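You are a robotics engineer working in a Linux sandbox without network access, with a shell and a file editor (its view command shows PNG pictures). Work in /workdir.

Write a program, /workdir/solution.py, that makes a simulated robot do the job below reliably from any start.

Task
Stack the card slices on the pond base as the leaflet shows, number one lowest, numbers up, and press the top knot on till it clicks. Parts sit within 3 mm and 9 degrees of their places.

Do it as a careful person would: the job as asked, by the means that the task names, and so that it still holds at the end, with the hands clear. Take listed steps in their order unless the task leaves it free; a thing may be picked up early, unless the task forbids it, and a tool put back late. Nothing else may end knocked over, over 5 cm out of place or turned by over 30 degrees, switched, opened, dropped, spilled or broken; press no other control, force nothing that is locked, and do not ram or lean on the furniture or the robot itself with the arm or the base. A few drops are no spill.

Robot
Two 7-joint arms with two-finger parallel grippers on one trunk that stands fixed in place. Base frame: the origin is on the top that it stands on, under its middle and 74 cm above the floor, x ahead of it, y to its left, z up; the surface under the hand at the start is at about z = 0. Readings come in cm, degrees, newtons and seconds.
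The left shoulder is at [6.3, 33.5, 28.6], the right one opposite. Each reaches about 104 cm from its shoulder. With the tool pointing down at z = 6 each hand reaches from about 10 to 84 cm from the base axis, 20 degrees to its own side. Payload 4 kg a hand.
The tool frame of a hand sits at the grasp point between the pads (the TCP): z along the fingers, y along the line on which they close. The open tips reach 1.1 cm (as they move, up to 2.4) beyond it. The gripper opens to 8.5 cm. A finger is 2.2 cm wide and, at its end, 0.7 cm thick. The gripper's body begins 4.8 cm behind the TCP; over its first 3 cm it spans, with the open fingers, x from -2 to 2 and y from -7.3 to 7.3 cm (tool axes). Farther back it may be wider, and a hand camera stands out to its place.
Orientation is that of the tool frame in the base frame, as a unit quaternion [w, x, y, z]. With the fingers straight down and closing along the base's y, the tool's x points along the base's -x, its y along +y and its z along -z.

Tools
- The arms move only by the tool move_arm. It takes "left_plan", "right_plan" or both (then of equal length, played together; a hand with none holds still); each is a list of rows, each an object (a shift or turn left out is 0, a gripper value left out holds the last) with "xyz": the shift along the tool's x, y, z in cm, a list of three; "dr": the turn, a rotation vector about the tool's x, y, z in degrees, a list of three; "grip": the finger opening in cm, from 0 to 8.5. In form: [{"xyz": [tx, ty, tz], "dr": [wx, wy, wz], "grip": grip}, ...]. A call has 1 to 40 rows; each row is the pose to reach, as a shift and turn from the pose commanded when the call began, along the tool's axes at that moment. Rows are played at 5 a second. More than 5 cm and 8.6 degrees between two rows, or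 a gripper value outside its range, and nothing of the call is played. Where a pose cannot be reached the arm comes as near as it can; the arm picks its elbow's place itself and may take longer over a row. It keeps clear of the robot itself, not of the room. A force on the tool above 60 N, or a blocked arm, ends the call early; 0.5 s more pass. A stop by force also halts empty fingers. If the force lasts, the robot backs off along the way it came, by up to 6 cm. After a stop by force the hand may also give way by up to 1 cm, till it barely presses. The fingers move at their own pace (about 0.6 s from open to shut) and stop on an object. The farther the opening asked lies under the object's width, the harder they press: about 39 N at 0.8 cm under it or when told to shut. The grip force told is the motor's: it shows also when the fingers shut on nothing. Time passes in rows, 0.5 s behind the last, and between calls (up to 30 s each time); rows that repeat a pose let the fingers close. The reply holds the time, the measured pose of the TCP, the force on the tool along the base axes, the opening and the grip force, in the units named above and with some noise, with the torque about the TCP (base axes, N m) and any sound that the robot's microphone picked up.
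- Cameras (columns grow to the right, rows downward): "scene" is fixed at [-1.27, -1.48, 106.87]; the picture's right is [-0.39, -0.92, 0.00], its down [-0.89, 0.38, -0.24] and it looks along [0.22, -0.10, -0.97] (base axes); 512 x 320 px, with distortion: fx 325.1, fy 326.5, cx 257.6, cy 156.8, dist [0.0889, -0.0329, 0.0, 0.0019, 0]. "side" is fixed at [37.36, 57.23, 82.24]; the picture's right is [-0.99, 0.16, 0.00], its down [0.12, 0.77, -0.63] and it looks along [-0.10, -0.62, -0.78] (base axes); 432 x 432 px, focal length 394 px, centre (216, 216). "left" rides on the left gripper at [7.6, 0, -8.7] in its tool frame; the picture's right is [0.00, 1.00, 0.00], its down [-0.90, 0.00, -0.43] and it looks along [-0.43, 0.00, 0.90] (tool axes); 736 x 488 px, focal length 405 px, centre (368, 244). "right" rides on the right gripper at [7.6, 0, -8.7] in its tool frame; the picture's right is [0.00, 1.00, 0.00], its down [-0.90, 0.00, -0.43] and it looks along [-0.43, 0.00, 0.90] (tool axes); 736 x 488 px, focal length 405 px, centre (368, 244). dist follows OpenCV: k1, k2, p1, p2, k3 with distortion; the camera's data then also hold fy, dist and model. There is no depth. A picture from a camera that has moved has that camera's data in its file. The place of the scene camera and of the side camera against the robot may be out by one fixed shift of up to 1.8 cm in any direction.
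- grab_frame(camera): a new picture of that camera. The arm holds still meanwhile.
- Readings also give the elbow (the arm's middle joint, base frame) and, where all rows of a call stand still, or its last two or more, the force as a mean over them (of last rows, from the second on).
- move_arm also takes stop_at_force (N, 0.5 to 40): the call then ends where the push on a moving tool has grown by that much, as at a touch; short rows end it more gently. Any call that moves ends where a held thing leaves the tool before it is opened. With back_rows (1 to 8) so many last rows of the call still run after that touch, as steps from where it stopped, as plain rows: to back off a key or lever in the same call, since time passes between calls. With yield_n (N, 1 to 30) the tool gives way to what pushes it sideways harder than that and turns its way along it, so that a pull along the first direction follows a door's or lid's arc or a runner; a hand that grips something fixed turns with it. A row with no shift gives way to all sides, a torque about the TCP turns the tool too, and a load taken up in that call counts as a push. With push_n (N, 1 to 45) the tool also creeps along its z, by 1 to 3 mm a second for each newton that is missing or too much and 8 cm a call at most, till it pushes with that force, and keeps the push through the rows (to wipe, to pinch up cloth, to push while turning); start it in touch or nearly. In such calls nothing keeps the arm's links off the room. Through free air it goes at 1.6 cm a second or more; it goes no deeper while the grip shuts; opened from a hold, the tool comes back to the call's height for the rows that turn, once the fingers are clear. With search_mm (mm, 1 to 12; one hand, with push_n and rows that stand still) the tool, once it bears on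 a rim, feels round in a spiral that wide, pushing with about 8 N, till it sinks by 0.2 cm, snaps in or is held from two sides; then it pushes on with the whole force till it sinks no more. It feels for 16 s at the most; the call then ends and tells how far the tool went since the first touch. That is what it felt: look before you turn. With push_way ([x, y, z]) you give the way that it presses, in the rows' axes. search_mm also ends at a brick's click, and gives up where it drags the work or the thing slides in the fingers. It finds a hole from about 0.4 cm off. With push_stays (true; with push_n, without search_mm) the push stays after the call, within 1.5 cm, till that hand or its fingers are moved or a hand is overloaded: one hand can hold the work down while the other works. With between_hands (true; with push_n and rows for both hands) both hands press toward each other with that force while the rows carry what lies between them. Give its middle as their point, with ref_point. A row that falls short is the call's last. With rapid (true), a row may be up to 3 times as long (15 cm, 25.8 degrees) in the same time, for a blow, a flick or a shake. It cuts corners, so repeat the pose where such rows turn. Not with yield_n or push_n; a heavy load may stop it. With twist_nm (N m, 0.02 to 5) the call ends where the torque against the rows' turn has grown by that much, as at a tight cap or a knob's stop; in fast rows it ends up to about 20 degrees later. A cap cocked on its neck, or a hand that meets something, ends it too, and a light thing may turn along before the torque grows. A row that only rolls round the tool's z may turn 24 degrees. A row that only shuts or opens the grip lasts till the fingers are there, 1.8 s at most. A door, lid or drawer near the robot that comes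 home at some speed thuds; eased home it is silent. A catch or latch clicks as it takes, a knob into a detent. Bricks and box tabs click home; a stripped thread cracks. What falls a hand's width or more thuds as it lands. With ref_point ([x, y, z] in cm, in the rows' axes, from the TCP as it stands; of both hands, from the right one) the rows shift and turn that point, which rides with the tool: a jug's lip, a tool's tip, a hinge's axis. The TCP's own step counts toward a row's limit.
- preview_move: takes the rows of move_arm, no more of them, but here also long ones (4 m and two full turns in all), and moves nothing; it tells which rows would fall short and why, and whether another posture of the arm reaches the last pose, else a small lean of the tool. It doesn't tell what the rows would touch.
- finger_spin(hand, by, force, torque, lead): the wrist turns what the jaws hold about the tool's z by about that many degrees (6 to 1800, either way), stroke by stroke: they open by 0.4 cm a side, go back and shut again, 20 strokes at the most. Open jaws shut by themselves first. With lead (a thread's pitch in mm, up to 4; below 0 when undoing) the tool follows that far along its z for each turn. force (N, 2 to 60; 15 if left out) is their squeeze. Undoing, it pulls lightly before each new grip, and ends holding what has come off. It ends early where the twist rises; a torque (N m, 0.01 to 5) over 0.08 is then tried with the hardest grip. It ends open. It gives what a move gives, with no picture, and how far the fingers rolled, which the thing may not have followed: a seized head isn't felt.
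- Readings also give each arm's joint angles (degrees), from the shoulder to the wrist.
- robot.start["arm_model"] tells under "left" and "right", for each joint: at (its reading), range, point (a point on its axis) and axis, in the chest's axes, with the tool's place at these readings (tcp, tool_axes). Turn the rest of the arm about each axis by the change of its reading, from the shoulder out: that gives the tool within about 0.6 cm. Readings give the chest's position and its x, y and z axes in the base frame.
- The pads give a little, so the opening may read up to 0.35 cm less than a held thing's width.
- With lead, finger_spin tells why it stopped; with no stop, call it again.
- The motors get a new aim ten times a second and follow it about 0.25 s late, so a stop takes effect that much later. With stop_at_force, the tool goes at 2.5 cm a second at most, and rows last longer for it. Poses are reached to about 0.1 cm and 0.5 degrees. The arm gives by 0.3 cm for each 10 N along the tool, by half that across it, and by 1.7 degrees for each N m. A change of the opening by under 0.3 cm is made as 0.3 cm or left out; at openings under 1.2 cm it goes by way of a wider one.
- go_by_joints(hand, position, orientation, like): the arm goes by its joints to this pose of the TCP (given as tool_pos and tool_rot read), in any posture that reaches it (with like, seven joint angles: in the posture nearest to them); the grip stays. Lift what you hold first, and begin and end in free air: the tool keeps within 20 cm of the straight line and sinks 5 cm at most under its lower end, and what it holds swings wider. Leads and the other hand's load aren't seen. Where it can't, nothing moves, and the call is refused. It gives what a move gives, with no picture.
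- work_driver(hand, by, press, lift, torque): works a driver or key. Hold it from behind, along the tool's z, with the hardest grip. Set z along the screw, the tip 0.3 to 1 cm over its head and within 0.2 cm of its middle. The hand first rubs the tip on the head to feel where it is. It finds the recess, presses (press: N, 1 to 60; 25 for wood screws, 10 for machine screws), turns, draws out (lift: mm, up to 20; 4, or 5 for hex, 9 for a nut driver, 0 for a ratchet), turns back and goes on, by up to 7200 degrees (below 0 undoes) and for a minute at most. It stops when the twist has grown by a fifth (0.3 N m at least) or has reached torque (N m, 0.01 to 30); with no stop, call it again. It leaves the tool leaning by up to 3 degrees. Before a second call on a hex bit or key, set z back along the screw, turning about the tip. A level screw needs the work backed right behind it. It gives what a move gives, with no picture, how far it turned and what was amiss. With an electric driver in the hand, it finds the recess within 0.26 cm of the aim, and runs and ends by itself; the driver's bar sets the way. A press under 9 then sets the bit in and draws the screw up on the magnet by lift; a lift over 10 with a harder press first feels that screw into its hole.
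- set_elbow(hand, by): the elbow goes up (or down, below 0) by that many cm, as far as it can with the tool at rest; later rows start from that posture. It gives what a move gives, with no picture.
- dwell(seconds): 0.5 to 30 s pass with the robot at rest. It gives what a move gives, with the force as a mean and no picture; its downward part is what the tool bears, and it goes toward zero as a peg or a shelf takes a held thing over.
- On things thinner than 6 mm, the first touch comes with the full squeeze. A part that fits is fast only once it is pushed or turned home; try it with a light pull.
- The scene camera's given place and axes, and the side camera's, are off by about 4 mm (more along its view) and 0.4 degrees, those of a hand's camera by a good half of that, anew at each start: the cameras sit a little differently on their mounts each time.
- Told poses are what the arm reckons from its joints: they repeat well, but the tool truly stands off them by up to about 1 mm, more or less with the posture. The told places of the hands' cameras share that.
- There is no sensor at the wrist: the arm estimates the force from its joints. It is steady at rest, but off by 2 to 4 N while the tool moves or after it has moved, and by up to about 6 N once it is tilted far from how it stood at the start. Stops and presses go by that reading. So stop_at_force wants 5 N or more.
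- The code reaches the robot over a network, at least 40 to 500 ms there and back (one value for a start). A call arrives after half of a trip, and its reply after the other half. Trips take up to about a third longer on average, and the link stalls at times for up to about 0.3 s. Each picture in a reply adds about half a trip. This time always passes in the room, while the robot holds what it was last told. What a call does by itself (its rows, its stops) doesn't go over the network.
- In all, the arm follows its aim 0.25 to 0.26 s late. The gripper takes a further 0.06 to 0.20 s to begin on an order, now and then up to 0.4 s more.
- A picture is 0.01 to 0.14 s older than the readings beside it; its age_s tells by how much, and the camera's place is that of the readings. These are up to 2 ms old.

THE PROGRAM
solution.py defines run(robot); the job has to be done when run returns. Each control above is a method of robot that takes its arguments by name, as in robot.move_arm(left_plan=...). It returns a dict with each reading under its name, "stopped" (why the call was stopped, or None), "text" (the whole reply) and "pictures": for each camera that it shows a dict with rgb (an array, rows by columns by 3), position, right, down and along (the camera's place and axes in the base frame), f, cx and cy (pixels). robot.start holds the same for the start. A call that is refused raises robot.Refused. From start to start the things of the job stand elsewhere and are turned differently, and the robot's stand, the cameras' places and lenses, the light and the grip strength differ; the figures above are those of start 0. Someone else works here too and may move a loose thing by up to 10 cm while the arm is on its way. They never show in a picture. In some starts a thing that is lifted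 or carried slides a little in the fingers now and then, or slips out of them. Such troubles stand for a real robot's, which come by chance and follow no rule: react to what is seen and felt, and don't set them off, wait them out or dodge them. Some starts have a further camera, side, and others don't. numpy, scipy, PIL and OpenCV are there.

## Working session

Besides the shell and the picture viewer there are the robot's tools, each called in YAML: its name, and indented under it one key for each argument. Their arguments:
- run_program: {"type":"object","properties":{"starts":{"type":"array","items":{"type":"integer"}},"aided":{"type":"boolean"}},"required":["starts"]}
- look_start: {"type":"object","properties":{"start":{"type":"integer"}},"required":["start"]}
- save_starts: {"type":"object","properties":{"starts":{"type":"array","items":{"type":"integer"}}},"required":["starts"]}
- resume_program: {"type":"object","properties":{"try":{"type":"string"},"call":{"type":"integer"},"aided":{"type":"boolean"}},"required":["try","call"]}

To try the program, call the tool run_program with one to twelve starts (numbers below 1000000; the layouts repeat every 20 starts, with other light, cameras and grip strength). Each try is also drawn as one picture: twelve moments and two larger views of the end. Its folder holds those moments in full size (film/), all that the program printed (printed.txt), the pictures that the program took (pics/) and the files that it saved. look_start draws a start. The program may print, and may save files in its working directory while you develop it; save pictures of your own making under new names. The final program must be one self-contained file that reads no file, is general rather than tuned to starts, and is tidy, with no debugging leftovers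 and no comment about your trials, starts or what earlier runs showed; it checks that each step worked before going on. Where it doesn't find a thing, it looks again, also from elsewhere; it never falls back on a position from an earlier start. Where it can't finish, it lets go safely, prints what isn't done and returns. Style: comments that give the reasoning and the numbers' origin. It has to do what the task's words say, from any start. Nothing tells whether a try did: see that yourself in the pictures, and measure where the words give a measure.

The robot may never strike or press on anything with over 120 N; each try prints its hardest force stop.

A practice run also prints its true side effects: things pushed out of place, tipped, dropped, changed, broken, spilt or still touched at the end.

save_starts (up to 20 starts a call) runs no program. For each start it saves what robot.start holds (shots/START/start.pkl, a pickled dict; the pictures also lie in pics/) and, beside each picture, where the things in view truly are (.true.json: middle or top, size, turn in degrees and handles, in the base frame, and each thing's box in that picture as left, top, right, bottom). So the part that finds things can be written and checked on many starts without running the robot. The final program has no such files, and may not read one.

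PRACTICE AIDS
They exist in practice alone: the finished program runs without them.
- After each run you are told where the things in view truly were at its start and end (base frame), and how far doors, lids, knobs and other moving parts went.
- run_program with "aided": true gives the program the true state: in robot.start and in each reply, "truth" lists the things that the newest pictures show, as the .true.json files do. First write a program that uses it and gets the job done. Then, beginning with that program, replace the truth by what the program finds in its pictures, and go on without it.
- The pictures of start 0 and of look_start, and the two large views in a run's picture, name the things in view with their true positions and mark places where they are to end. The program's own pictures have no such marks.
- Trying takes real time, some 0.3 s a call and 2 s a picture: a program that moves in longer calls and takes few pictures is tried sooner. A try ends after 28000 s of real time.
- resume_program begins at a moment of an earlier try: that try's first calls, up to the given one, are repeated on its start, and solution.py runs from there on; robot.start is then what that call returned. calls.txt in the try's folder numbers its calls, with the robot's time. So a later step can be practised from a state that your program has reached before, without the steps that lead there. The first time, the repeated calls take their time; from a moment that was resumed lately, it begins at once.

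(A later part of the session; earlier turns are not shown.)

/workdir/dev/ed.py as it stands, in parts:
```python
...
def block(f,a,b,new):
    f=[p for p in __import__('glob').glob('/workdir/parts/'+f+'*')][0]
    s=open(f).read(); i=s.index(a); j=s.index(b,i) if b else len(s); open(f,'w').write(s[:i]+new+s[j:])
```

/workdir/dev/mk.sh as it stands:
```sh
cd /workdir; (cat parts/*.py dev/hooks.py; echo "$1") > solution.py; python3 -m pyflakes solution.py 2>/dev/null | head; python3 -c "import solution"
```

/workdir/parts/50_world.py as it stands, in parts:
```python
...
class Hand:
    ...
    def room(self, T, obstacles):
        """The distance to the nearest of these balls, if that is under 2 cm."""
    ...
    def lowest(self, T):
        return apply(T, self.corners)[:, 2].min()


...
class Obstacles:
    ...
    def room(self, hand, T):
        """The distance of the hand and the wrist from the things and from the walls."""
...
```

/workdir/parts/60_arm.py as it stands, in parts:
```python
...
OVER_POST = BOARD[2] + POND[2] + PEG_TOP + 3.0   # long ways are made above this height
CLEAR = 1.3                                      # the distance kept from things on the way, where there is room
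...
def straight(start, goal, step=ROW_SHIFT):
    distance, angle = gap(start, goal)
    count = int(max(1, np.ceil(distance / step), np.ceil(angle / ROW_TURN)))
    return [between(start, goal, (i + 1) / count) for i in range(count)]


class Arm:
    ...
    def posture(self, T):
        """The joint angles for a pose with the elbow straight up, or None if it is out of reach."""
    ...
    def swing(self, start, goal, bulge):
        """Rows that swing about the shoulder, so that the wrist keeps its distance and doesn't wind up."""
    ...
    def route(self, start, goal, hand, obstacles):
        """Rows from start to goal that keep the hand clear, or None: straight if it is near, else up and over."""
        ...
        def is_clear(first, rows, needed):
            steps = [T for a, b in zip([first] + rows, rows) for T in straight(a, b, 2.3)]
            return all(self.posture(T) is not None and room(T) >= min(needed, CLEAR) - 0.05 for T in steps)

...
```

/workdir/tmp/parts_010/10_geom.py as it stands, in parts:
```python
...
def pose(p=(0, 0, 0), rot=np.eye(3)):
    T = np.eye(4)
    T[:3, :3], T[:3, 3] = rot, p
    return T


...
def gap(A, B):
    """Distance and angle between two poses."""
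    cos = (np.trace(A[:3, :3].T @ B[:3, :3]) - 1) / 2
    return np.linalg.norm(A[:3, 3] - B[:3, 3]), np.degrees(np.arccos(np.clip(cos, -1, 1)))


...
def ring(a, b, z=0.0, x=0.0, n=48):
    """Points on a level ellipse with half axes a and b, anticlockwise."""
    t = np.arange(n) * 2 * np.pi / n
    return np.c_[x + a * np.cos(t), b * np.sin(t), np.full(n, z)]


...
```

```bash
cd /workdir && cat parts/40_find.py; cat dev/hooks.py dev/sum.sh dev/ed.py dev/replay.py
```

```text
# --------------------------------------------------------------------------
# Finding things that may lie anywhere on the table.
# --------------------------------------------------------------------------

TABLE = (0.0, 70.0, -66.0, 66.0)   # the x and y range that is searched
# Spreads for fits: a thing that stands on the table, one that stands level, one that may lean.
UPRIGHT = (2.0, 2.0, 0.01, 0.05, 0.05, 3.0)
LEVEL = (1.0, 1.0, 0.3, 0.05, 0.05, 5.0)
LOOSE = (0.6, 0.6, 0.8, 10.0, 10.0, 10.0)


def table_grid(height, per_cm, area=TABLE):
    x, y = np.arange(area[0], area[1], 1 / per_cm), np.arange(area[2], area[3], 1 / per_cm)
    return np.stack(np.broadcast_arrays(x[None], y[:, None], height), -1)


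def colour_slopes(views, grid, colour):
    """How a mix of colours rises along x and y of a level grid. All strong edges count alike."""
    slopes = looks = 0
    for view in views:
        pixels = view.project(grid)
        shown = cv2.erode(view.shows(pixels).astype(np.uint8), np.ones((3, 3), np.uint8))
        slope = np.stack(np.gradient(cv2.GaussianBlur(view.sample(pixels) @ np.float32(colour), (0, 0), 0.8))[::-1])
        slopes = slopes + shown * slope / np.maximum(np.hypot(*slope), 8)
        looks = looks + shown
    return (slopes / np.maximum(looks, 1)).astype(np.float32)


def likely_places(views, points, normals, colour, yaws, count):
    """Slide an outline over the table to where that mix of colours falls most along its normals."""
    per_cm = 1.5
    half = int(per_cm * np.linalg.norm(points[:, :2], axis=1).max()) + 2
    slopes = {z: np.pad(colour_slopes(views, table_grid(z, per_cm), colour), ((0, 0), (half, half), (half, half)))
              for z in np.unique(points[:, 2])}
    grid = table_grid(0, per_cm)
    rows, columns = grid.shape[:2]
    scores = np.zeros((len(yaws), rows, columns), np.float32)
    for score, yaw in zip(scores, yaws):
        cells = np.round(apply(turn("z", yaw), points) * per_cm).astype(int) + half
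        for (column, row, _), z, normal in zip(cells, points[:, 2], apply(turn("z", yaw), normals).tolist()):
            window = slopes[z][:, row:row + rows, column:column + columns]
            score -= normal[0] * window[0] + normal[1] * window[1]
    places = []
    for _ in range(count):
        i, row, column = np.unravel_index(np.argmax(scores), scores.shape)
        places.append(shift(*grid[row, column, :2]) @ turn("z", yaws[i]))
        scores[:, np.linalg.norm(grid - grid[row, column], axis=-1) < 8] = -np.inf
    return places


def quality(found):
    """The share of a fit's edges in view that lie in place, over all views."""
    return np.sum(found.score * found.seen) / max(np.sum(found.seen), 0.3)


def best_fit(fits, bar):
    """Of the fits that are good enough, the pose with the most edges found; else None."""
    fits = [found for found in fits if quality(found) > bar]
    return max(fits, key=lambda found: np.sum(found.score * found.seen)).pose if fits else None


def find_board(views):
    rim = spaced(rectangle(*BOARD), 1.5)
    places = likely_places(views, rim, outwards(rim), (-1, 0, 1), range(-90, 90, 3), 1)
    return best_fit([fit(board_edges, T, views, UPRIGHT, reach=1.2) for T in places], 0.4)


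def find_leaflet(views, board):
    # Any long edge looks like the sheet's lower one, so its short sides count as much.
    y = np.arange(-LEAFLET_HALF, LEAFLET_HALF + 0.1, 2)
    points = np.concatenate([np.c_[0 * y, y, 0 * y + LEAFLET_FOOT]] + [leaflet_face(z)[2:] for z in (2, 4, 6, 8)])
    normals = np.array([[-1, 0, 0]] * len(y) + [[0, -2.5, 0], [0, 2.5, 0]] * 4)
    places = likely_places(views, points, normals, (-1, 0, 1), range(-60, 61, 3), 12)
    places = [T for T in places if (abs((inv(board) @ T)[:2, 3]) - BOARD[:2]).max() > 1.5][:3]  # not the board's edge
    return best_fit([fit(leaflet_edges, T, views, UPRIGHT, reach=1.5, rounds=8) for T in places], 0.4)


def find_base(views, stack):
    """The pond's oval fits either way round; the posts tell which is right."""
    level = BOARD[2] + POND[2]
    rim = spaced(ring(POND[0], POND[1], level), 1.0)
    places = likely_places(views, rim, outwards(rim), (0, 0, 1), range(0, 180, 10), 1)
    starts = [T @ turn("z", way) @ shift(-POND[3], 0, level) for T in places for way in (0, 180)]
    return best_fit([fit(base_edges(stack), T, views, LEVEL, reach=0.8, rounds=8) for T in starts], 0.5)


def dark_spots(view):
    """The pixels of spots as large as a slice's hole that are dark among something bright and warm."""
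    per_cm, (x, y) = 8, view.eye[:2]
    reach = 1.5 * view.eye[2]  # farther off, the view is too flat to show holes
    area = (max(x - reach, TABLE[0]), min(x + reach, TABLE[1]), max(y - reach, TABLE[2]), min(y + reach, TABLE[3]))
    pixels = view.project(table_grid(1.5, per_cm, area))
    image = cv2.GaussianBlur(view.sample(pixels), (0, 0), 0.8)
    filled = cv2.morphologyEx(image, cv2.MORPH_CLOSE, cv2.getStructuringElement(cv2.MORPH_ELLIPSE, (15, 15)))
    dark = cv2.GaussianBlur(1 - image[..., 0] / (filled[..., 0] + 1), (0, 0), 2.0)
    peak = (dark == cv2.dilate(dark, np.ones((9, 9), np.uint8))) & (dark > 0.15) & view.shows(pixels)
    spots = []
    for row, column in np.argwhere(peak & (filled[..., 0] > np.maximum(filled[..., 2] - 5, 90))):
        around = np.round(ring(0.95, 0.95, n=12)[:, :2] * per_cm).astype(int) + [row, column]
        around = np.clip(around, 0, np.array(dark.shape) - 1)
        reds = np.sort(image[around[:, 0], around[:, 1], 0])
        if reds[3] > 1.2 * image[row, column, 0]:  # the number may darken a quarter of the ring
            spots.append(pixels[row, column])
    return spots


def leaning(tilts):
    """Normals some 20 degrees apart round each of these tilts."""
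    return np.array([(turn("z", way + 1) @ turn("y", tilt))[:3, 2] for tilt in tilts
                     for way in np.linspace(0, 360, int(1 + 22 * np.sin(np.radians(tilt))), endpoint=False)])


# Slices lie flat or on the board's edge. One that was dropped may also lean against the pond or stand on edge.
LYING, STANDING = leaning((0, 13, 26, 39)), leaning((50, 63, 76, 89))
RIM_STEPS = {number: spaced(RIM[number], 0.7 if number in BODY else 0.5) for number in SLICES}
RIM_BANDS = {number: np.array([rim + THICK * UP + side * outwards(rim) for side in (-0.22, 0.22)])
             for number, rim in RIM_STEPS.items()}


def slice_guesses(view, spot, others, number, grounds, leans):
    """Poses of a slice that rests on the ground with its square hole at that spot.

    A body slice has its round hole at one of the other spots.
    """
    ray, rays = view.ray(spot), np.array([view.ray(other) for other in (others if number in BODY else [spot])])
    leans = leans[leans @ ray < -0.15]  # the face must show
    cases = np.indices((len(leans), len(rays), len(grounds))).reshape(3, -1)
    normals, second, ground = leans[cases[0]], rays[cases[1]], grounds[cases[2]]
    height = ground + THICK
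    for _ in range(2):  # the hole's height and the slice's heading depend on each other
        hole = view.eye + np.outer((height - view.eye[2]) / ray[2], ray)
        depth = np.sum((hole - view.eye) * normals, 1) / np.minimum(np.sum(normals * second, 1), -0.05)
        heading = view.eye + depth[:, None] * second - hole if number in BODY else np.cross([0, HOLE_GAP, 0], normals)
        rots = np.stack([unit(heading), np.cross(normals, unit(heading)), normals], 2)
        height = ground + THICK * normals[:, 2] - (rots[:, 2] @ RIM_STEPS[number].T).min(1)
    poses = np.tile(np.eye(4), (len(rots), 1, 1))
    poses[:, :3, :3], poses[:, :3, 3] = rots, hole - THICK * normals
    return poses[abs(np.linalg.norm(heading, axis=1) - HOLE_GAP) < 0.4] if number in BODY else poses


def best_guess(view, number, poses):
    """The pose with the most of its rim between the face's colour and another, and that share."""
    pixels = view.project(RIM_BANDS[number][:, None] @ poses[:, :3, :3].transpose(0, 2, 1) + poses[:, None, :3, 3])
    inner, outer = view.sample(pixels)
    face = np.median(inner, 1, keepdims=True)
    alike = np.clip(1.5 - np.linalg.norm(inner - face, axis=-1) / 50, 0, 1) * (inner[..., 0] > inner[..., 2] - 5)
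    shown = view.shows(pixels[1])
    score = np.sum(shown * alike * np.clip(np.linalg.norm(outer - inner, axis=-1) / 30, 0, 1), 1)
    score = score / np.maximum(shown.sum(1), 0.7 * shown.shape[1]) - 0.3 * (poses[:, 2, 2].max() - poses[:, 2, 2])
    return poses[np.argmax(score)], score.max()


def number_box(number):
    """Points all over the printed number: between the holes, or beside a disc's hole."""
    if number in BODY:
        return table_grid(THICK, 8, (1.2, 2.6, -0.9, 0.9)).reshape(-1, 3)
    width = (0.2 if number < EYES else 0.33) * DISC[number]
    return table_grid(THICK, 12, (-width, width, -0.88 * DISC[number], -0.72)).reshape(-1, 3)


def darkness(views, T, points):
    """How much darker than the slice's face these points of it are, as a mean over the last axis."""
    total = weights = 0
    for view in views:
        pixels = view.project(apply(T, points))
        face = np.percentile(view.sample(view.project(apply(T, ring(1.1, 1.1, THICK))))[:, 0], 80)
        weight = view.shows(pixels) * view.scale(T[:3, 3])**2
        total = total + np.sum(weight * (1 - view.sample(pixels)[..., 0] / (face + 1)), -1)
        weights = weights + np.sum(weight, -1)
    return total / np.maximum(weights, 1e-6)


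def number_shows(view, T, number):
    """Whether the number is printed on this side of a slice; None if its place is hidden."""
    pixels = view.project(apply(T, number_box(number)))
    shown = view.shows(pixels)
    if shown.mean() < 0.7:
        return None
    dark, light = np.percentile(view.sample(pixels)[shown, 0], (8, 90))
    # Far print blurs: its contrast is over 0.012 for each pixel per cm, that of a shadow under 0.007.
    return 1 - dark / (light + 1) > min(0.01 * view.scale(T[:3, 3]), 0.33)


def hue_of(colours):
    """0 for red, 1 for yellow."""
    red, green, blue = np.moveaxis(colours, -1, 0)
    return (green - blue) / np.maximum(red - blue, 1)


def is_orange(colours):
    """Between red and yellow in hue, and far more saturated than the wood."""
    red, blue, hue = colours[..., 0], colours[..., 2], hue_of(colours)
    return (red > 80) & (red - blue > 0.45 * red) & (hue > 0.15) & (hue < 0.58)


def beak_shows(views, T):
    """The share of the beak's top that is orange, if the slice lies like this."""
    top = apply(T, ring(0.4, 0.4, BEAK_SHAPE[2], -3.1, 8))
    return max(is_orange(view.sample(view.project(top))).mean() for view in views)


def turned_to_number(views, T, number):
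    """Turn a disc about its axis till the square hole's corners, the number and a beak lie as they should."""
    turns = [turn("z", yaw) for yaw in range(0, 360, 5)]
    compass = ring(0.63, 0.63, THICK, n=8)  # in the hole towards its corners, on the face between them
    corners, sides, printed = (darkness(views, T, np.array([apply(t, p) for t in turns]))
                               for p in (compass[1::2], compass[::2], number_box(number)))
    beak = [0.2 * beak_shows(views, T @ t) for t in turns] if number == BEAK else 0
    return T @ turns[np.argmax(corners - sides + printed + beak)]


def fit_slice(views, T, number, spread=LOOSE, reach=0.4):
    """Fit a slice of which the place is roughly known, but not which side is up, nor a disc's heading."""
    T, pivot, shaded = facing(T, views[-1].eye), middle_of(number), abs(T[2, 2]) < 0.75
    if number in DISC:
        plain = fit(slice_edges(number, plain=True, shaded=shaded), T, views, spread, reach, 4, pivot=pivot).pose
        T, reach = turned_to_number(views, plain, number), 0.15
    found = fit(slice_edges(number, shaded=shaded), T, views, spread, reach, pivot=pivot)
    shows = [number_shows(view, found.pose, number) for view in views]
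    if not any(shows) and any(answer is not None for answer in shows):
        found.pose = found.pose @ TURN_OVER
    return found


def merit_of(found, number, views, world):
    """How sure it is that a fit shows this part: about 1 for the right one, under 0.6 for none."""
    # A slice of nearly the same size fits too, but then it floats or is sunk in.
    merit = quality(found) - 0.2 * max(abs(world.air_under(number, found.pose)) - 0.3, 0)
    if number in DISC:
        face = views[-1].project(apply(facing(found.pose, views[-1].eye), ring(1.1, 1.1, THICK)))
        merit -= 0.4 * ((np.median(hue_of(views[-1].sample(face))) < 0.3) != (number == NECK))
    if number == BEAK:
        merit += 0.4 * beak_shows(views, found.pose) - 0.2
    return merit - 0.4 * (1 - found.seen.max())


def grounds_at(view, spot, world):
    """The heights of the surfaces on which a slice with its hole at that spot may rest."""
    near = np.concatenate([view.cast(spot, z) + ring(2.5, 2.5, n=8) for z in (1.5, 4.0, 6.5, 9.5)])
    heights = world.support(near)
    heights = heights[near[:, 2] - heights < 2.6]
    # What lies on the pond or the stack may as well lean against it from the board.
    return np.unique(np.r_[heights, min(heights.min(), BOARD[2])].round(1))


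def find_slices(view, numbers, world, leans=LYING):
    """The slices with these numbers that a view shows, as {number: (merit, pose)}."""
    spots = dark_spots(view)
    places = [view.cast(spot, 1.5) for spot in spots]
    options = []
    for spot, place in zip(spots, places):
        others = [s for s, p in zip(spots, places) if 0.5 < np.linalg.norm(p - place) / HOLE_GAP < 1.6]
        grounds = grounds_at(view, spot, world)
        guesses = {n: slice_guesses(view, spot, others, n, grounds, leans) for n in numbers if others or n in DISC}
        guesses = {n: best_guess(view, n, poses) for n, poses in guesses.items() if len(poses)}
        bar = max([0.4] + [0.8 * score for _, score in guesses.values()])
        options += [(score, n, spot, T) for n, (T, score) in guesses.items() if score >= bar]
    fits, taken = [], np.zeros_like(view.hidden)
    for _, number, spot, T in sorted(options, key=lambda option: -option[0]):
        if view.shows(spot, taken):
            found = fit_slice([view], T, number)
            fits.append((merit_of(found, number, [view], world), number, spot, found.pose))
            if number in BODY and fits[-1][0] > 0.93:  # no need to try its number and round hole too
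                taken |= view.cover([apply(found.pose, solids_of(number)[0])])
    chosen, taken = {}, np.zeros_like(view.hidden)
    for merit, number, spot, T in sorted(fits, key=lambda entry: -entry[0]):
        if merit > 0.55 and number not in chosen and view.shows(spot, taken):
            chosen[number] = (merit, T)
            taken |= view.cover([apply(T, solids_of(number)[0])])
    return chosen


def find_knot(view, world):
    """The knot as (merit, pose), or None. The beak, the pond's arrow and the leaflet are orange too."""
    known = world.loose_solids(but=KNOT) + [apply(world.base, ARROW), apply(world.seat(KNOT), knot_solid())]
    known += [apply(world.seat(BEAK), beak_solid())] if world.stack >= BEAK else []
    orange = is_orange(cv2.GaussianBlur(view.image, (0, 0), 0.8)) & ((view.cover(known, 3) | view.hidden) == 0)
    blobs = cv2.morphologyEx(orange.astype(np.uint8), cv2.MORPH_OPEN, np.ones((3, 3), np.uint8))
    _, _, stats, centres = cv2.connectedComponentsWithStats(blobs)
    options = []
    for area, pixel in zip(stats[1:, cv2.CC_STAT_AREA], centres[1:]):
        middle = view.cast(pixel, world.ground(view.cast(pixel, KNOT_RADIUS)) + KNOT_RADIUS)
        # Its outline covers 2.4 to 3.8 square cm.
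        if 1.0 < area / view.scale(middle)**2 < 7.0 and TABLE[0] < middle[0] < TABLE[1]:
            found = fit_knot([view], middle)
            options.append((merit_of(found, KNOT, [view], world), found.pose))
    return max((option for option in options if option[0] > 0.6), key=lambda option: option[0], default=None)


def fit_knot(views, middle):
    """The knot rests on its side, on its cone or on its foot, with any heading."""
    rests = [(0, 0)] + [(yaw, tilt) for yaw in range(0, 360, 45) for tilt in (90, 125)]
    spread, pivot = (0.5, 0.5, 0.4, 12.0, 12.0, 25.0), middle_of(KNOT)
    starts = [pose(middle) @ turn("z", yaw) @ turn("y", tilt) @ pose(-pivot) for yaw, tilt in rests]
    return max((fit(knot_edges, T, views, spread, 0.4, 5, pivot=pivot) for T in starts), key=quality)


def find_on_post(views, number, world):
    """The pose of a part that has the post through its hole, whether down on its seat or stuck on the way; or None."""
    seat, spread = world.seat(number), (0.08, 0.08, 0.5, 3.0, 3.0, 3.0)
    edges_of = knot_edges if number == KNOT else slice_edges(number, shaded=True)
    fits = []
    for height in np.arange(0, world.post_top()[2] - seat[2, 3], 0.4):
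        found = fit(edges_of, shift(z=height) @ seat, views, spread, 0.25)
        if world.on_post(found.pose) and found.pose[2, 3] > seat[2, 3] - 0.4:  # lower, it is the slice before
            fits.append(found)
            if quality(found) > 0.8:
                break
    return best_fit(fits, 0.6)


def find_in_hand(view, number, held):
    """Fit a part between the fingers. It may have slid along the pads, by up to about 1 cm."""
    spread, pivot, fits = (0.3, 0.1, 0.3, 3.0, 6.0, 6.0), middle_of(number), []
    for along, out in ((0, 0), (0.5, 0), (-0.5, 0), (0, 0.5), (0.6, 0.5), (-0.6, 0.5), (1.1, 0.3), (-1.1, 0.3)):
        T = shift(along, 0, out) @ held
        # The lit face's edges lead the fit home from farther off than edges of any kind.
        starts = [T] if number == KNOT else [T, fit(slice_edges(number), T, [view], spread, 0.4, pivot=pivot).pose]
        fits += [fit(edges_in_hand(number), start, [view], spread, 0.25, 8, pivot=pivot) for start in starts]
        if max(map(quality, fits)) > 0.85:
            break
    return max(fits, key=quality)
# debugging hooks, appended to the parts in the development build
import sys,pickle,traceback,time
np.set_printoptions(precision=2,suppress=True,linewidth=200)
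NUM={(7.4,4.0):1,(9.4,5.2):2,(10.8,5.8):3,(11.8,5.6):4,(12.0,4.8):5,(11.9,3.6):6,(3.0,3.0):7,(3.8,3.8):8,(6.2,4.5):9,(4.8,4.8):10,(4.4,4.4):11,(3.3,3.3):12,(1.8,1.8):13,(42.0,19.3):'L',(66.0,31.0):'B',(17.6,12.8):'P'}
class Rec:
    def __init__(s,robot):
        s.r=robot;s.log=[];s.start=robot.start;s.Refused=robot.Refused;s.truth={};s.n=0;s.t=0;s.eat(robot.start)
    def eat(s,rep):
        for t in rep.get('truth',[]):
            k=NUM.get(tuple(t['size'][:2]))
            if k: s.truth[k]=t
        s.t=rep.get('time_s',s.t)
    def __getattr__(s,n):
        f=getattr(s.r,n)
        def g(**k):
            s.n+=1
            hit=harness(s,n,k)
            rep=f(**k)
            if hit: rep['stopped']='the held thing left the tool (harness)'
            pass; s.eat(rep); s.log.append((s.n,n,k,rep))
            msg=[l.split("so far")[-1] for l in rep['text'].split(']]')[-1].split('\n') if l.strip() and "so far" not in l]+[l for l in rep['text'].split('\n') if 'leant' in l]
            if n=='preview_move' and 'fall short' in rep['text']: print('    [%d preview]'%s.n,rep['text'].split('(',1)[1][:70])
            if n!='grab_frame' and n!='preview_move' and msg: print('    [%d %s]'%(s.n,n),' | '.join(m[:75] for m in msg))
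            return rep
        return g
REC=None; JOB=None; DROP=0.0
_init=Job.__init__
def _keep(self,robot):
    global JOB,RNG; _init(self,robot); JOB=self; RNG=np.random.default_rng(int(robot.start['pictures']['scene']['rgb'].sum())%100000)
Job.__init__=_keep
DROPS={}
def harness(s,n,k):
    arm=JOB.arm
    if n!='move_arm' or not arm.load or not DROP: return False
    rows=k.get(arm.side+'_plan')
    if not rows or 'grip' in rows[0] or 'push_n' in k or DROPS.get(arm.load,0)>=1: return False
    if RNG.random()>DROP*min(len(rows)/(40 if 'stop_at_force' in k else 12),1): return False
    i=int(RNG.integers(len(rows))); rows[i]['grip']=min(arm.opening+.5,8.5); del rows[i+2:]
    DROPS[arm.load]=DROPS.get(arm.load,0)+1
    print('  [%d] HARNESS drops %d'%(s.n,arm.load)); return True
def _true(k,T):
    t=REC.truth.get(k)
    if not t: return ''
    xs=np.concatenate(solids_of(k)); c=apply(T,(xs.min(0)+xs.max(0))/2)
    return 'err %s yaw %.1f tilt %.1f/%.1f'%(c-t['centre'],wrap(yaw_of(T)-t['yaw']),tilt_of(T),t.get('tilt',0))
def dbg_world(job):
    w=job.world; print('base',w.base[:3,3],round(yaw_of(w.base),1),'leaflet',w.leaflet[:2,3],'board',w.board[:2,3])
    for k in sorted(w.parts): print('  part',k,w.parts[k][:3,3],'%.2f'%job.trust[k],_true(k,w.parts[k]))
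def dbg_plan(job,k,p,final):
    pk=job.world.parts[k]@p.grasp.tool
    print('[%d t=%.0f] PLAN %d %s %s at %s cost %.1f lean %.0f/%.0f'%(REC.n,REC.t,k,p.arm.side,'' if final else 'RELAY',job.world.parts[k][:3,3],p.grasp.cost,180-tilt_of(pk),180-tilt_of(p.target@p.grasp.tool)))
def dbg_part(job,k,T,merit): print('  [%d] refit merit %.2f'%(REC.n,merit),T[:3,3],'tilt %.1f'%tilt_of(T),_true(k,T))
def dbg_held(job,arm,f):
    D=f.pose@inv(arm.held); c=middle_of(arm.load)
    print('  [%d] held q %.2f seen %s shift'%(REC.n,quality(f),f.seen),apply(f.pose,c)-apply(arm.held,c),'turn',np.degrees(rotvec(D[:3,:3])),'open %.2f'%arm.opening,_true(arm.load,arm.real@f.pose))
def dbg_base(job,f):
    t=REC.truth.get('P'); top=apply(f.pose,PEG_TOP*UP); e=''
    if t: e='err %s'%(top-apply(pose(t['centre'])@turn('z',t['yaw']),(-POND[3],0,7.6)))
    print('  [%d] base q %.2f'%(REC.n,quality(f)),f.seen,'moved',top-apply(job.world.base,PEG_TOP*UP),'yaw %.1f'%yaw_of(f.pose),e)
def dbg_post(job,k,T):
    if T is None: print('  [%d] not on post'%REC.n)
    else: print('  [%d] on post'%REC.n,(inv(job.world.seat(k))@T)[:3,3],'%.1f'%gap(job.world.seat(k),T)[1],'true',REC.truth[k]['centre'] if k in REC.truth else '')
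def dbg_thread(job,arm,above): print('  [%d] above off'%REC.n,(arm.real-above)[:3,3],'%.2f'%gap(arm.real,above)[1],'force',arm.force,'q',arm.joints.round())
_run=run
def run(robot):
    global REC
    out=sys.stdout; sys.stdout=open('log.txt','w',buffering=1); REC=Rec(robot)
    try: _run(REC)
    except Exception: traceback.print_exc(file=sys.stdout)
    finally:
        print('TRUE',' '.join('%s:%s/%d/%d'%(k,REC.truth[k]['centre'][2],REC.truth[k]['yaw'],REC.truth[k].get('tilt',0)) for k in range(1,14) if k in REC.truth))
        print('END calls',REC.n,'t',REC.t,'cpu',time.process_time())
        pickle.dump((REC.start,REC.log),open('log.pkl','wb'))
# notable lines of a run's logs: sum.sh 009 [starts...]
r=$1; shift; for d in $( [ $# = 0 ] && ls -d /workdir/runs/${r}_start* || for s in "$@"; do echo /workdir/runs/${r}_start$s; done ); do echo "== ${d##*/} $(tail -1 $d/log.txt | cut -c1-40)"
grep -E 'RELAY|trying|nudge |replan|backing|refused|Stopped|Traceback|Error|HARNESS|not on post|left the tool|thud|leant|blocked|lay down' $d/log.txt | cut -c1-130 | uniq -c | sed 's/^ *1 //'; done
def sub(f,a,b,n=1):
    f=f if '/' in f else [p for p in __import__('glob').glob('/workdir/parts/'+f+'*')][0]
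    s=open(f).read(); assert s.count(a)>=1,(f,a); assert n==0 or s.count(a)==n,(f,a,s.count(a)); open(f,'w').write(s.replace(a,b))
def block(f,a,b,new):
    f=[p for p in __import__('glob').glob('/workdir/parts/'+f+'*')][0]
    s=open(f).read(); i=s.index(a); j=s.index(b,i) if b else len(s); open(f,'w').write(s[:i]+new+s[j:])
exec(open('/workdir/dev/load.py').read())
class Stop(BaseException): pass
class Fake:
    class Refused(Exception): pass
    def __init__(s,run,upto):
        s.start,s.log=pickle.load(open('/workdir/runs/'+run+'/log.pkl','rb')); s.i=0; s.upto=upto; s.truth=truth_of(s.start.get('truth',[]))
    def __getattr__(s,n):
        def g(**k):
            if s.i>=len(s.log): raise Stop
            c,name,kw,rep=s.log[s.i]
            if c>s.upto: raise Stop
            if name!=n: print('DIVERGED at',c,name,n); raise Stop
            s.i+=1; s.truth.update(truth_of(rep.get('truth',[]))); return rep
        return g
for _n in 'world plan part held base post thread'.split(): globals()['dbg_'+_n]=lambda *a:None
def replay(run,upto,survey_only=False):
    r=Fake(run,upto); job=Job(r)
    try:
        job.get_ready(); job.survey()
        if not survey_only:
            for n in PARTS: job.add(n)
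    except Stop: pass
    return job,r
```

```bash
cd /workdir && ls runs | tail -30; cat tmp/c2.py; cat dev/load.py; grep -n -B25 -A6 -m1 'no free way' runs/012_start6/log.txt | cut -c1-170
```

```text
009_start0
009_start10
009_start13
009_start16
009_start19
009_start5
009_start6
009_start7
009_start8
009_start9
010_start10
010_start21
010_start22
010_start24
010_start28
010_start31
010_start32
010_start9
011_start0
011_start1
011_start2
011_start3
011_start5
011_start6
012_start0
012_start1
012_start2
012_start3
012_start6
012_start8
exec(open('/workdir/dev/load.py').read())
class R: pass
st,log=pickle.load(open('runs/012_start6/log.pkl','rb')); r=R(); r.start=st; tr=truth_of(st['truth']); w=true_world(tr); L,A=Arm(r,'left',w),Arm(r,'right',w); A.other=L; L.other=A
for n,name,kw,rep in log:
    if 'right_tool_pos' in rep:
        A.note(rep); L.note(rep)
        if 60<n<76: print(n,name,A.real[:3,3],A.real[:3,2],A.joints.round(),A.posture(A.real), L.real[:3,3])
A.at=A.real; ob=A.obstacles(); h=Hand(A.opening)
print(ob.room(h,A.at),ob.air(h,A.at),A.polar(A.at),A.polar(A.park))
for bulge in (0,7,-7):
    print([(A.posture(T) is not None,round(ob.room(h,T),1),round(ob.air(h,T),1)) for T in A.swing(A.at,A.park,bulge)])
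import glob,pickle,sys,json,time
for _f in sorted(glob.glob('/workdir/parts/*.py')): exec(compile(open(_f).read(),_f,'exec'))
np.set_printoptions(precision=3,suppress=True,linewidth=200)
sys.path.insert(0,'/workdir/dev')
from vis import hcat,vcat,rect
NUM={(7.4,4.0):1,(9.4,5.2):2,(10.8,5.8):3,(11.8,5.6):4,(12.0,4.8):5,(11.9,3.6):6,(3.0,3.0):7,(3.8,3.8):8,(6.2,4.5):9,(4.8,4.8):10,(4.4,4.4):11,(3.3,3.3):12,(1.8,1.8):13,(42.0,19.3):'L',(66.0,31.0):'B',(17.6,12.8):'P'}
def truth_of(lst): return {NUM[tuple(t['size'][:2])]:t for t in lst}
def true_pose(k,t):
    T=pose(t['centre'])@turn('z',t['yaw'])
    if k=='P': return T@shift(-POND[3],0,-7.65+POND[2]-0.05)
    if k==13: return T
    xs=np.concatenate(solids_of(k))[:,0]
    return T@shift(-(xs.min()+xs.max())/2,0,-.5)
def pictures(run):
    st,log=pickle.load(open(run+'/log.pkl','rb')); last=st; out=[]
    for n,k,rep in log:
        if n=='grab_frame':
            h=k['camera']
            if h in('left','right'): out.append((h,rep['pictures'][h],last[h+'_opening'],truth_of(rep.get('truth',[]))))
        elif 'left_opening' in rep: last=rep
    return st,out
def draw(view,edges,box=None,z=2,reach=None,pad=15):
    P=np.concatenate([view.project(e.points) for e in edges])
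    lo=np.clip(P.min(0)-pad,0,view.size-20).astype(int); hi=np.clip(P.max(0)+pad,lo+20,view.size).astype(int)
    if box: lo,hi=np.array(box[:2]),np.array(box[2:])
    if z is None: z=240/max(hi-lo)
    im=cv2.resize(view.image[lo[1]:hi[1],lo[0]:hi[0],::-1].astype(np.uint8),None,fx=z,fy=z,interpolation=cv2.INTER_CUBIC)
    for e in edges:
        e=e.where(view.shows(view.project(e.points)))
        if not len(e.points): continue
        o,c=find_edge(view,e,2.0)
        for p,oo,cc in zip(view.project(e.points),o,c):
            q=((p-lo+.5)*z-.5)*16
            cv2.circle(im,(int(q[0]),int(q[1])),14,(255,0,0) if abs(oo)<.9 and cc>.5 else (255,0,255),-1,cv2.LINE_AA,4)
    return im
def calib(p,op):
    v=View(p,MOUNT,op); v.hidden[:]=0; v.camera=MOUNT.copy(); v.eye=MOUNT[:3,3]
    f=fit(finger_edges,np.eye(4),[v],(.2,.2,.2,.25,.25,.25),reach=.35,rounds=8,pivot=MOUNT[:3,3])
    return inv(f.pose)@MOUNT
def true_leaflet(t): return pose([*t['centre'][:2],0])@turn('z',t['yaw']+90)@shift(-9.65)
def true_world(TT):
    w=World(); w.base=true_pose('P',TT['P']); w.leaflet=true_leaflet(TT['L']); w.board=pose([*TT['B']['centre'][:2],0])@turn('z',TT['B']['yaw']+90); return w
def box_centre(k,T):
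    xs=np.concatenate(solids_of(k)); return apply(T,(xs.min(0)+xs.max(0))/2)
def shots_of(run):
    "call -> (side, View with calibrated mount, truth)"
    st,log=pickle.load(open('/workdir/runs/'+run+'/log.pkl','rb')); op={s:st[s+'_opening'] for s in('left','right')}; out={}; mounts={}; tr={}
    if len(log[0])==3: log=[(i+1,*e) for i,e in enumerate(log)]
    for n,name,kw,rep in log:
        if 'left_opening' in rep: op={s:rep[s+'_opening'] for s in op}
        tr={**tr,**truth_of(rep.get('truth',[]))}
        if name=='grab_frame' and kw['camera'] in op:
            s=kw['camera']; p=rep['pictures'][s]
            if s not in mounts: mounts[s]=camera_mount(p,op[s])[0]
            out[n]=(s,p,mounts[s],op[s],tr)
    return out
def view_of(e): return View(e[1],e[2],e[3])
22-  [29] held q 0.95 seen [0.83] shift [ 0.02  0.03 -0.05] turn [0.84 0.58 1.78] open 2.96 err [-0.02  0.18 -0.05] yaw -0.3 tilt 2.1/0.0
23-  lay down [31.02 35.02  2.65] tilt 89 lean 50
24-PUT 7 {'name': 'neck slice', 'centre': [31.1, 34.5, 2.4], 'size': [3.0, 3.0, 1.0], 'yaw': 0.0, 'tilt': 90, 'foot_top_z': [0.3, 4.5]}
25-[38 t=78] PLAN 9 right RELAY at [36.91 35.95  0.94] cost 2.4 lean 41/17
26-  [40] refit merit 1.14 [36.96 35.51  1.04] tilt 0.9 err [ 0.06 -0.17  0.15] yaw 0.2 tilt 0.9/0.0
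27-  [42] refit merit 0.67 [36.96 35.51  1.04] tilt 0.9 err [-0.04  4.63  0.16] yaw 0.2 tilt 0.9/0.0
28-[43 t=87] PLAN 9 right RELAY at [37.08 31.92  1.07] cost 2.4 lean 43/17
29-  [45] refit merit -0.08 [37.12 32.02  1.23] tilt 9.6 err [0.16 1.05 0.21] yaw -168.5 tilt 9.6/0.0
30-[46 t=92] PLAN 9 right RELAY at [37.13 29.07  0.96] cost 2.4 lean 41/17
31-  [48] refit merit 1.14 [37.12 29.06  1.05] tilt 0.9 err [ 0.01 -0.23  0.16] yaw -0.6 tilt 0.9/0.0
32-  [50] refit merit 1.12 [37.13 29.07  1.04] tilt 1.2 err [ 0.02 -0.22  0.16] yaw -0.5 tilt 1.2/0.0
33-  [52] refit merit 0.85 [37.13 29.09  1.08] tilt 2.0 err [ 0.02 -0.21  0.21] yaw -0.4 tilt 2.0/0.0
34-  grip 9 width 4.60 opening 4.52 26.0 [0.7 1.4 0.1]
35-  [55] held q 0.92 seen [0.85] shift [ 0.04 -0.04  0.01] turn [-1.79 -0.39 -2.14] open 4.52 err [ 0.11 -0.16  0.2 ] yaw 0.1 tilt 4.3/0.0
36-  lay down [29.31 11.3   3.51] tilt 57 lean 17
37-    [57 move_arm] stopped in row 3 (right hand): the held thing left the tool; the commanded 
38-skip 9 it slipped out of the fingers
39-[59 t=110] PLAN 11 right RELAY at [43.89 46.19  0.02] cost 2.4 lean 40/34
40-  [61] refit merit 0.95 [43.82 46.12  0.08] tilt 0.4 err [ 0.02 -0.18  0.08] yaw 0.6 tilt 0.4/0.0
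41-  [63] refit merit 0.98 [43.83 46.14  0.07] tilt 0.8 err [ 0.03 -0.17  0.07] yaw 0.3 tilt 0.8/0.0
42-  [65] refit merit 0.99 [43.81 46.13  0.13] tilt 0.5 err [ 0.01 -0.18  0.13] yaw 0.1 tilt 0.5/0.0
43-  grip 11 width 4.40 opening 4.41 25.4 [ 0.4  0.1 -0.6]
44-  [68] held q 0.93 seen [0.88] shift [ 0.01 -0.09  0.06] turn [ 0.66  0.02 -1.26] open 4.41 err [-0.07 -0.23  0.12] yaw 1.5 tilt 0.0/0.0
45-skip 11 there is no room to lay it down
46-    [70 move_arm] heard: thud
47:skip 12 the right hand has no free way
48-JOB 71 [(7, [31.1, 34.5, 2.4], 90), (8, [17.4, 37.0, 1.4], 0), (9, [36.8, 30.1, 1.4], 0), (10, [10.7, -19.9, 1.1], 15), (11, [43.6, 45.9, 0.5], 0), (12, [39.6, -19.0, 
49-slice 1: the right hand has no free way; trying again
50-slice 1: the right hand has no free way; trying again
51-slice 1: the right hand has no free way; trying again
52-slice 1: the right hand has no free way; trying again
53-slice 1: the right hand has no free way; trying again
```

```bash
cd /workdir && rm -rf tmp/parts_012 && cp -r parts tmp/parts_012 && python3 - <<'E'
exec(open('dev/ed.py').read())
block('60','        def is_clear(first','    def plan_of','''        def is_clear(first, rows, least):
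            """Whether the rows keep about as much room as the ends of the way have."""
            steps = [T for a, b in zip([first] + rows, rows) for T in straight(a, b, 2.3)]
            needed = min(0.7 * least, least, CLEAR) - 0.05
            return all(self.posture(T) is not None and room(T) >= needed for T in steps)

        def way_up(T, extra):
            """A pose at travelling height: right over T, else aslant, else well aside."""
            rise = max(OVER_POST + extra - hand.lowest(T), 0.01)
            tops = (pose(way) @ T for far in (0, 0.3 * rise, 0.7 * rise, 12) for way in ring(far, far, rise, n=8 if far else 1))
            return next((top for top in tops if room(top) > 0.3 and is_clear(T, straight(T, top), room(T))), None)

        if room(goal) < 0.05:
            return None
        distance, angle = gap(start, goal)
        if distance < 14 and angle < 35 and is_clear(start, straight(start, goal), min(room(start), room(goal))):
            return straight(start, goal)
        for extra in (0, 6, 14):
            top, over = way_up(start, extra), way_up(goal, extra)
            for bulge in (0, 7, -7) if top is not None and over is not None else ():
                rows = self.swing(top, over, bulge)
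                if is_clear(top, rows, max(min(room(top), room(over)), 0.4)):
                    return straight(start, top) + rows + straight(over, goal)
        return None

''')
E
cat >> tmp/c2.py <<'E'
rows=A.route(A.at,A.park,h,ob)
print(rows and [(T[:3,3].round(),round(ob.room(h,T),1)) for T in rows])
E
python3 tmp/c2.py | tail -3 | cut -c1-1500; cat tmp/p.sh; time bash tmp/p.sh | tail -45
```

```text
[(True, np.float64(-2.9), 2.0), (True, np.float64(-3.7), 2.0), (True, np.float64(-4.2), 2.0), (True, np.float64(-2.9), 2.0), (True, np.float64(-1.4), 2.0), (True, np.float64(0.3), 2.0), (True, np.float64(-0.4), 2.0), (True, np.float64(-2.3), 2.0), (True, np.float64(-4.0), 2.0), (True, np.float64(-5.3), 2.0), (True, np.float64(-6.4), 2.0), (True, np.float64(-7.1), 2.0), (True, np.float64(-7.5), 2.0), (True, np.float64(-7.6), 2.0), (True, np.float64(-7.4), 2.0), (True, np.float64(-6.8), 2.0), (True, np.float64(-6.0), 2.0), (True, np.float64(-5.0), 2.0), (True, np.float64(-3.4), 2.0), (True, np.float64(-1.5), 2.0), (True, np.float64(0.7), 2.0), (True, 2.0, 2.0), (True, 2.0, 2.0), (True, 2.0, 2.0), (True, 2.0, 2.0), (True, 2.0, 2.0)]
[(True, np.float64(-2.0), 2.0), (True, np.float64(-2.0), 2.0), (True, np.float64(-1.7), 2.0), (True, np.float64(-0.3), 2.0), (True, np.float64(1.8), 2.0), (True, 2.0, 2.0), (True, 2.0, 2.0), (True, np.float64(1.9), 2.0), (True, np.float64(1.6), 2.0), (True, np.float64(1.6), 2.0), (True, 2.0, 2.0), (True, 2.0, 2.0), (True, 2.0, 2.0), (True, 2.0, 2.0), (True, 2.0, 2.0), (True, 2.0, 2.0), (True, 2.0, 2.0), (True, 2.0, 2.0), (True, 2.0, 2.0), (True, 2.0, 2.0), (True, 2.0, 2.0), (True, 2.0, 2.0), (True, 2.0, 2.0)]
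[(array([40., 43., 22.]), np.float64(0.7)), (array([38., 40., 22.]), np.float64(0.3)), (array([35., 37., 22.]), np.float64(0.6)), (array([38., 35., 22.]), 2.0), (array([41., 32., 23.]), 2.0), (array([44., 29., 24.]), 2.0), (array([46., 26., 25.]), 2.0), (array([49., 22., 26.]), 2.0), (array([51., 19., 26.]), 2.0), (array([52., 16., 27.]), 2.0), (array([54., 12., 28.]), 2.0), (array([56.,  8., 29.]), 2.0), (array([57.,  4., 30.]), 2.0), (array([58., -0., 31.]), 2.0), (array([58., -4., 32.]), 2.0), (array([59., -8., 32.]), 2.0), (array([ 59., -12.,  33.]), 2.0), (array([ 58., -16.,  34.]), 2.0), (array([ 57., -20.,  36.]), 2.0), (array([ 56., -24.,  37.]), 2.0), (array([ 55., -28.,  38.]), 2.0), (array([ 53., -32.,  39.]), 2.0), (array([ 51., -35.,  40.]), 2.0), (array([ 49., -38.,  41.]), 2.0), (array([ 47., -40.,  42.]), 2.0), (array([ 47., -40.,  42.]), 2.0)]
export OMP_NUM_THREADS=1; python3 tmp/plan1.py 0 > tmp/o0 & python3 tmp/plan1.py 1 > tmp/o1; wait; sort -n tmp/o0 tmp/o1 | python3 -c "
import sys,re
for l in sys.stdin:
    it=re.split(r' (?=\d+:)',l.strip()); print(it[0],' | '.join(x for x in it[1:] if re.search('NO|RELAY',x)))"
0 3:RELAYL1/10/10
1 
2 
3 
4 13:RELAYL4/0/5 6s
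5 
6 
7 13:RELAYL7/15/20 10s
8 
9 
10 2:RELAYR12/11/0
11 
12 
13 
14 
15 6:RELAYR14/9/5n
16 13:RELAYR8/15/10 13s
17 13:RELAYL9/30/20 15s
18 13:RELAYR3/12/10 5s
19 
real	1m6.201s
user	2m10.551s
sys	0m0.559s
```

```bash
cd /workdir && bash dev/mk.sh "DROP=0.3"
```

```text
(no output)
```

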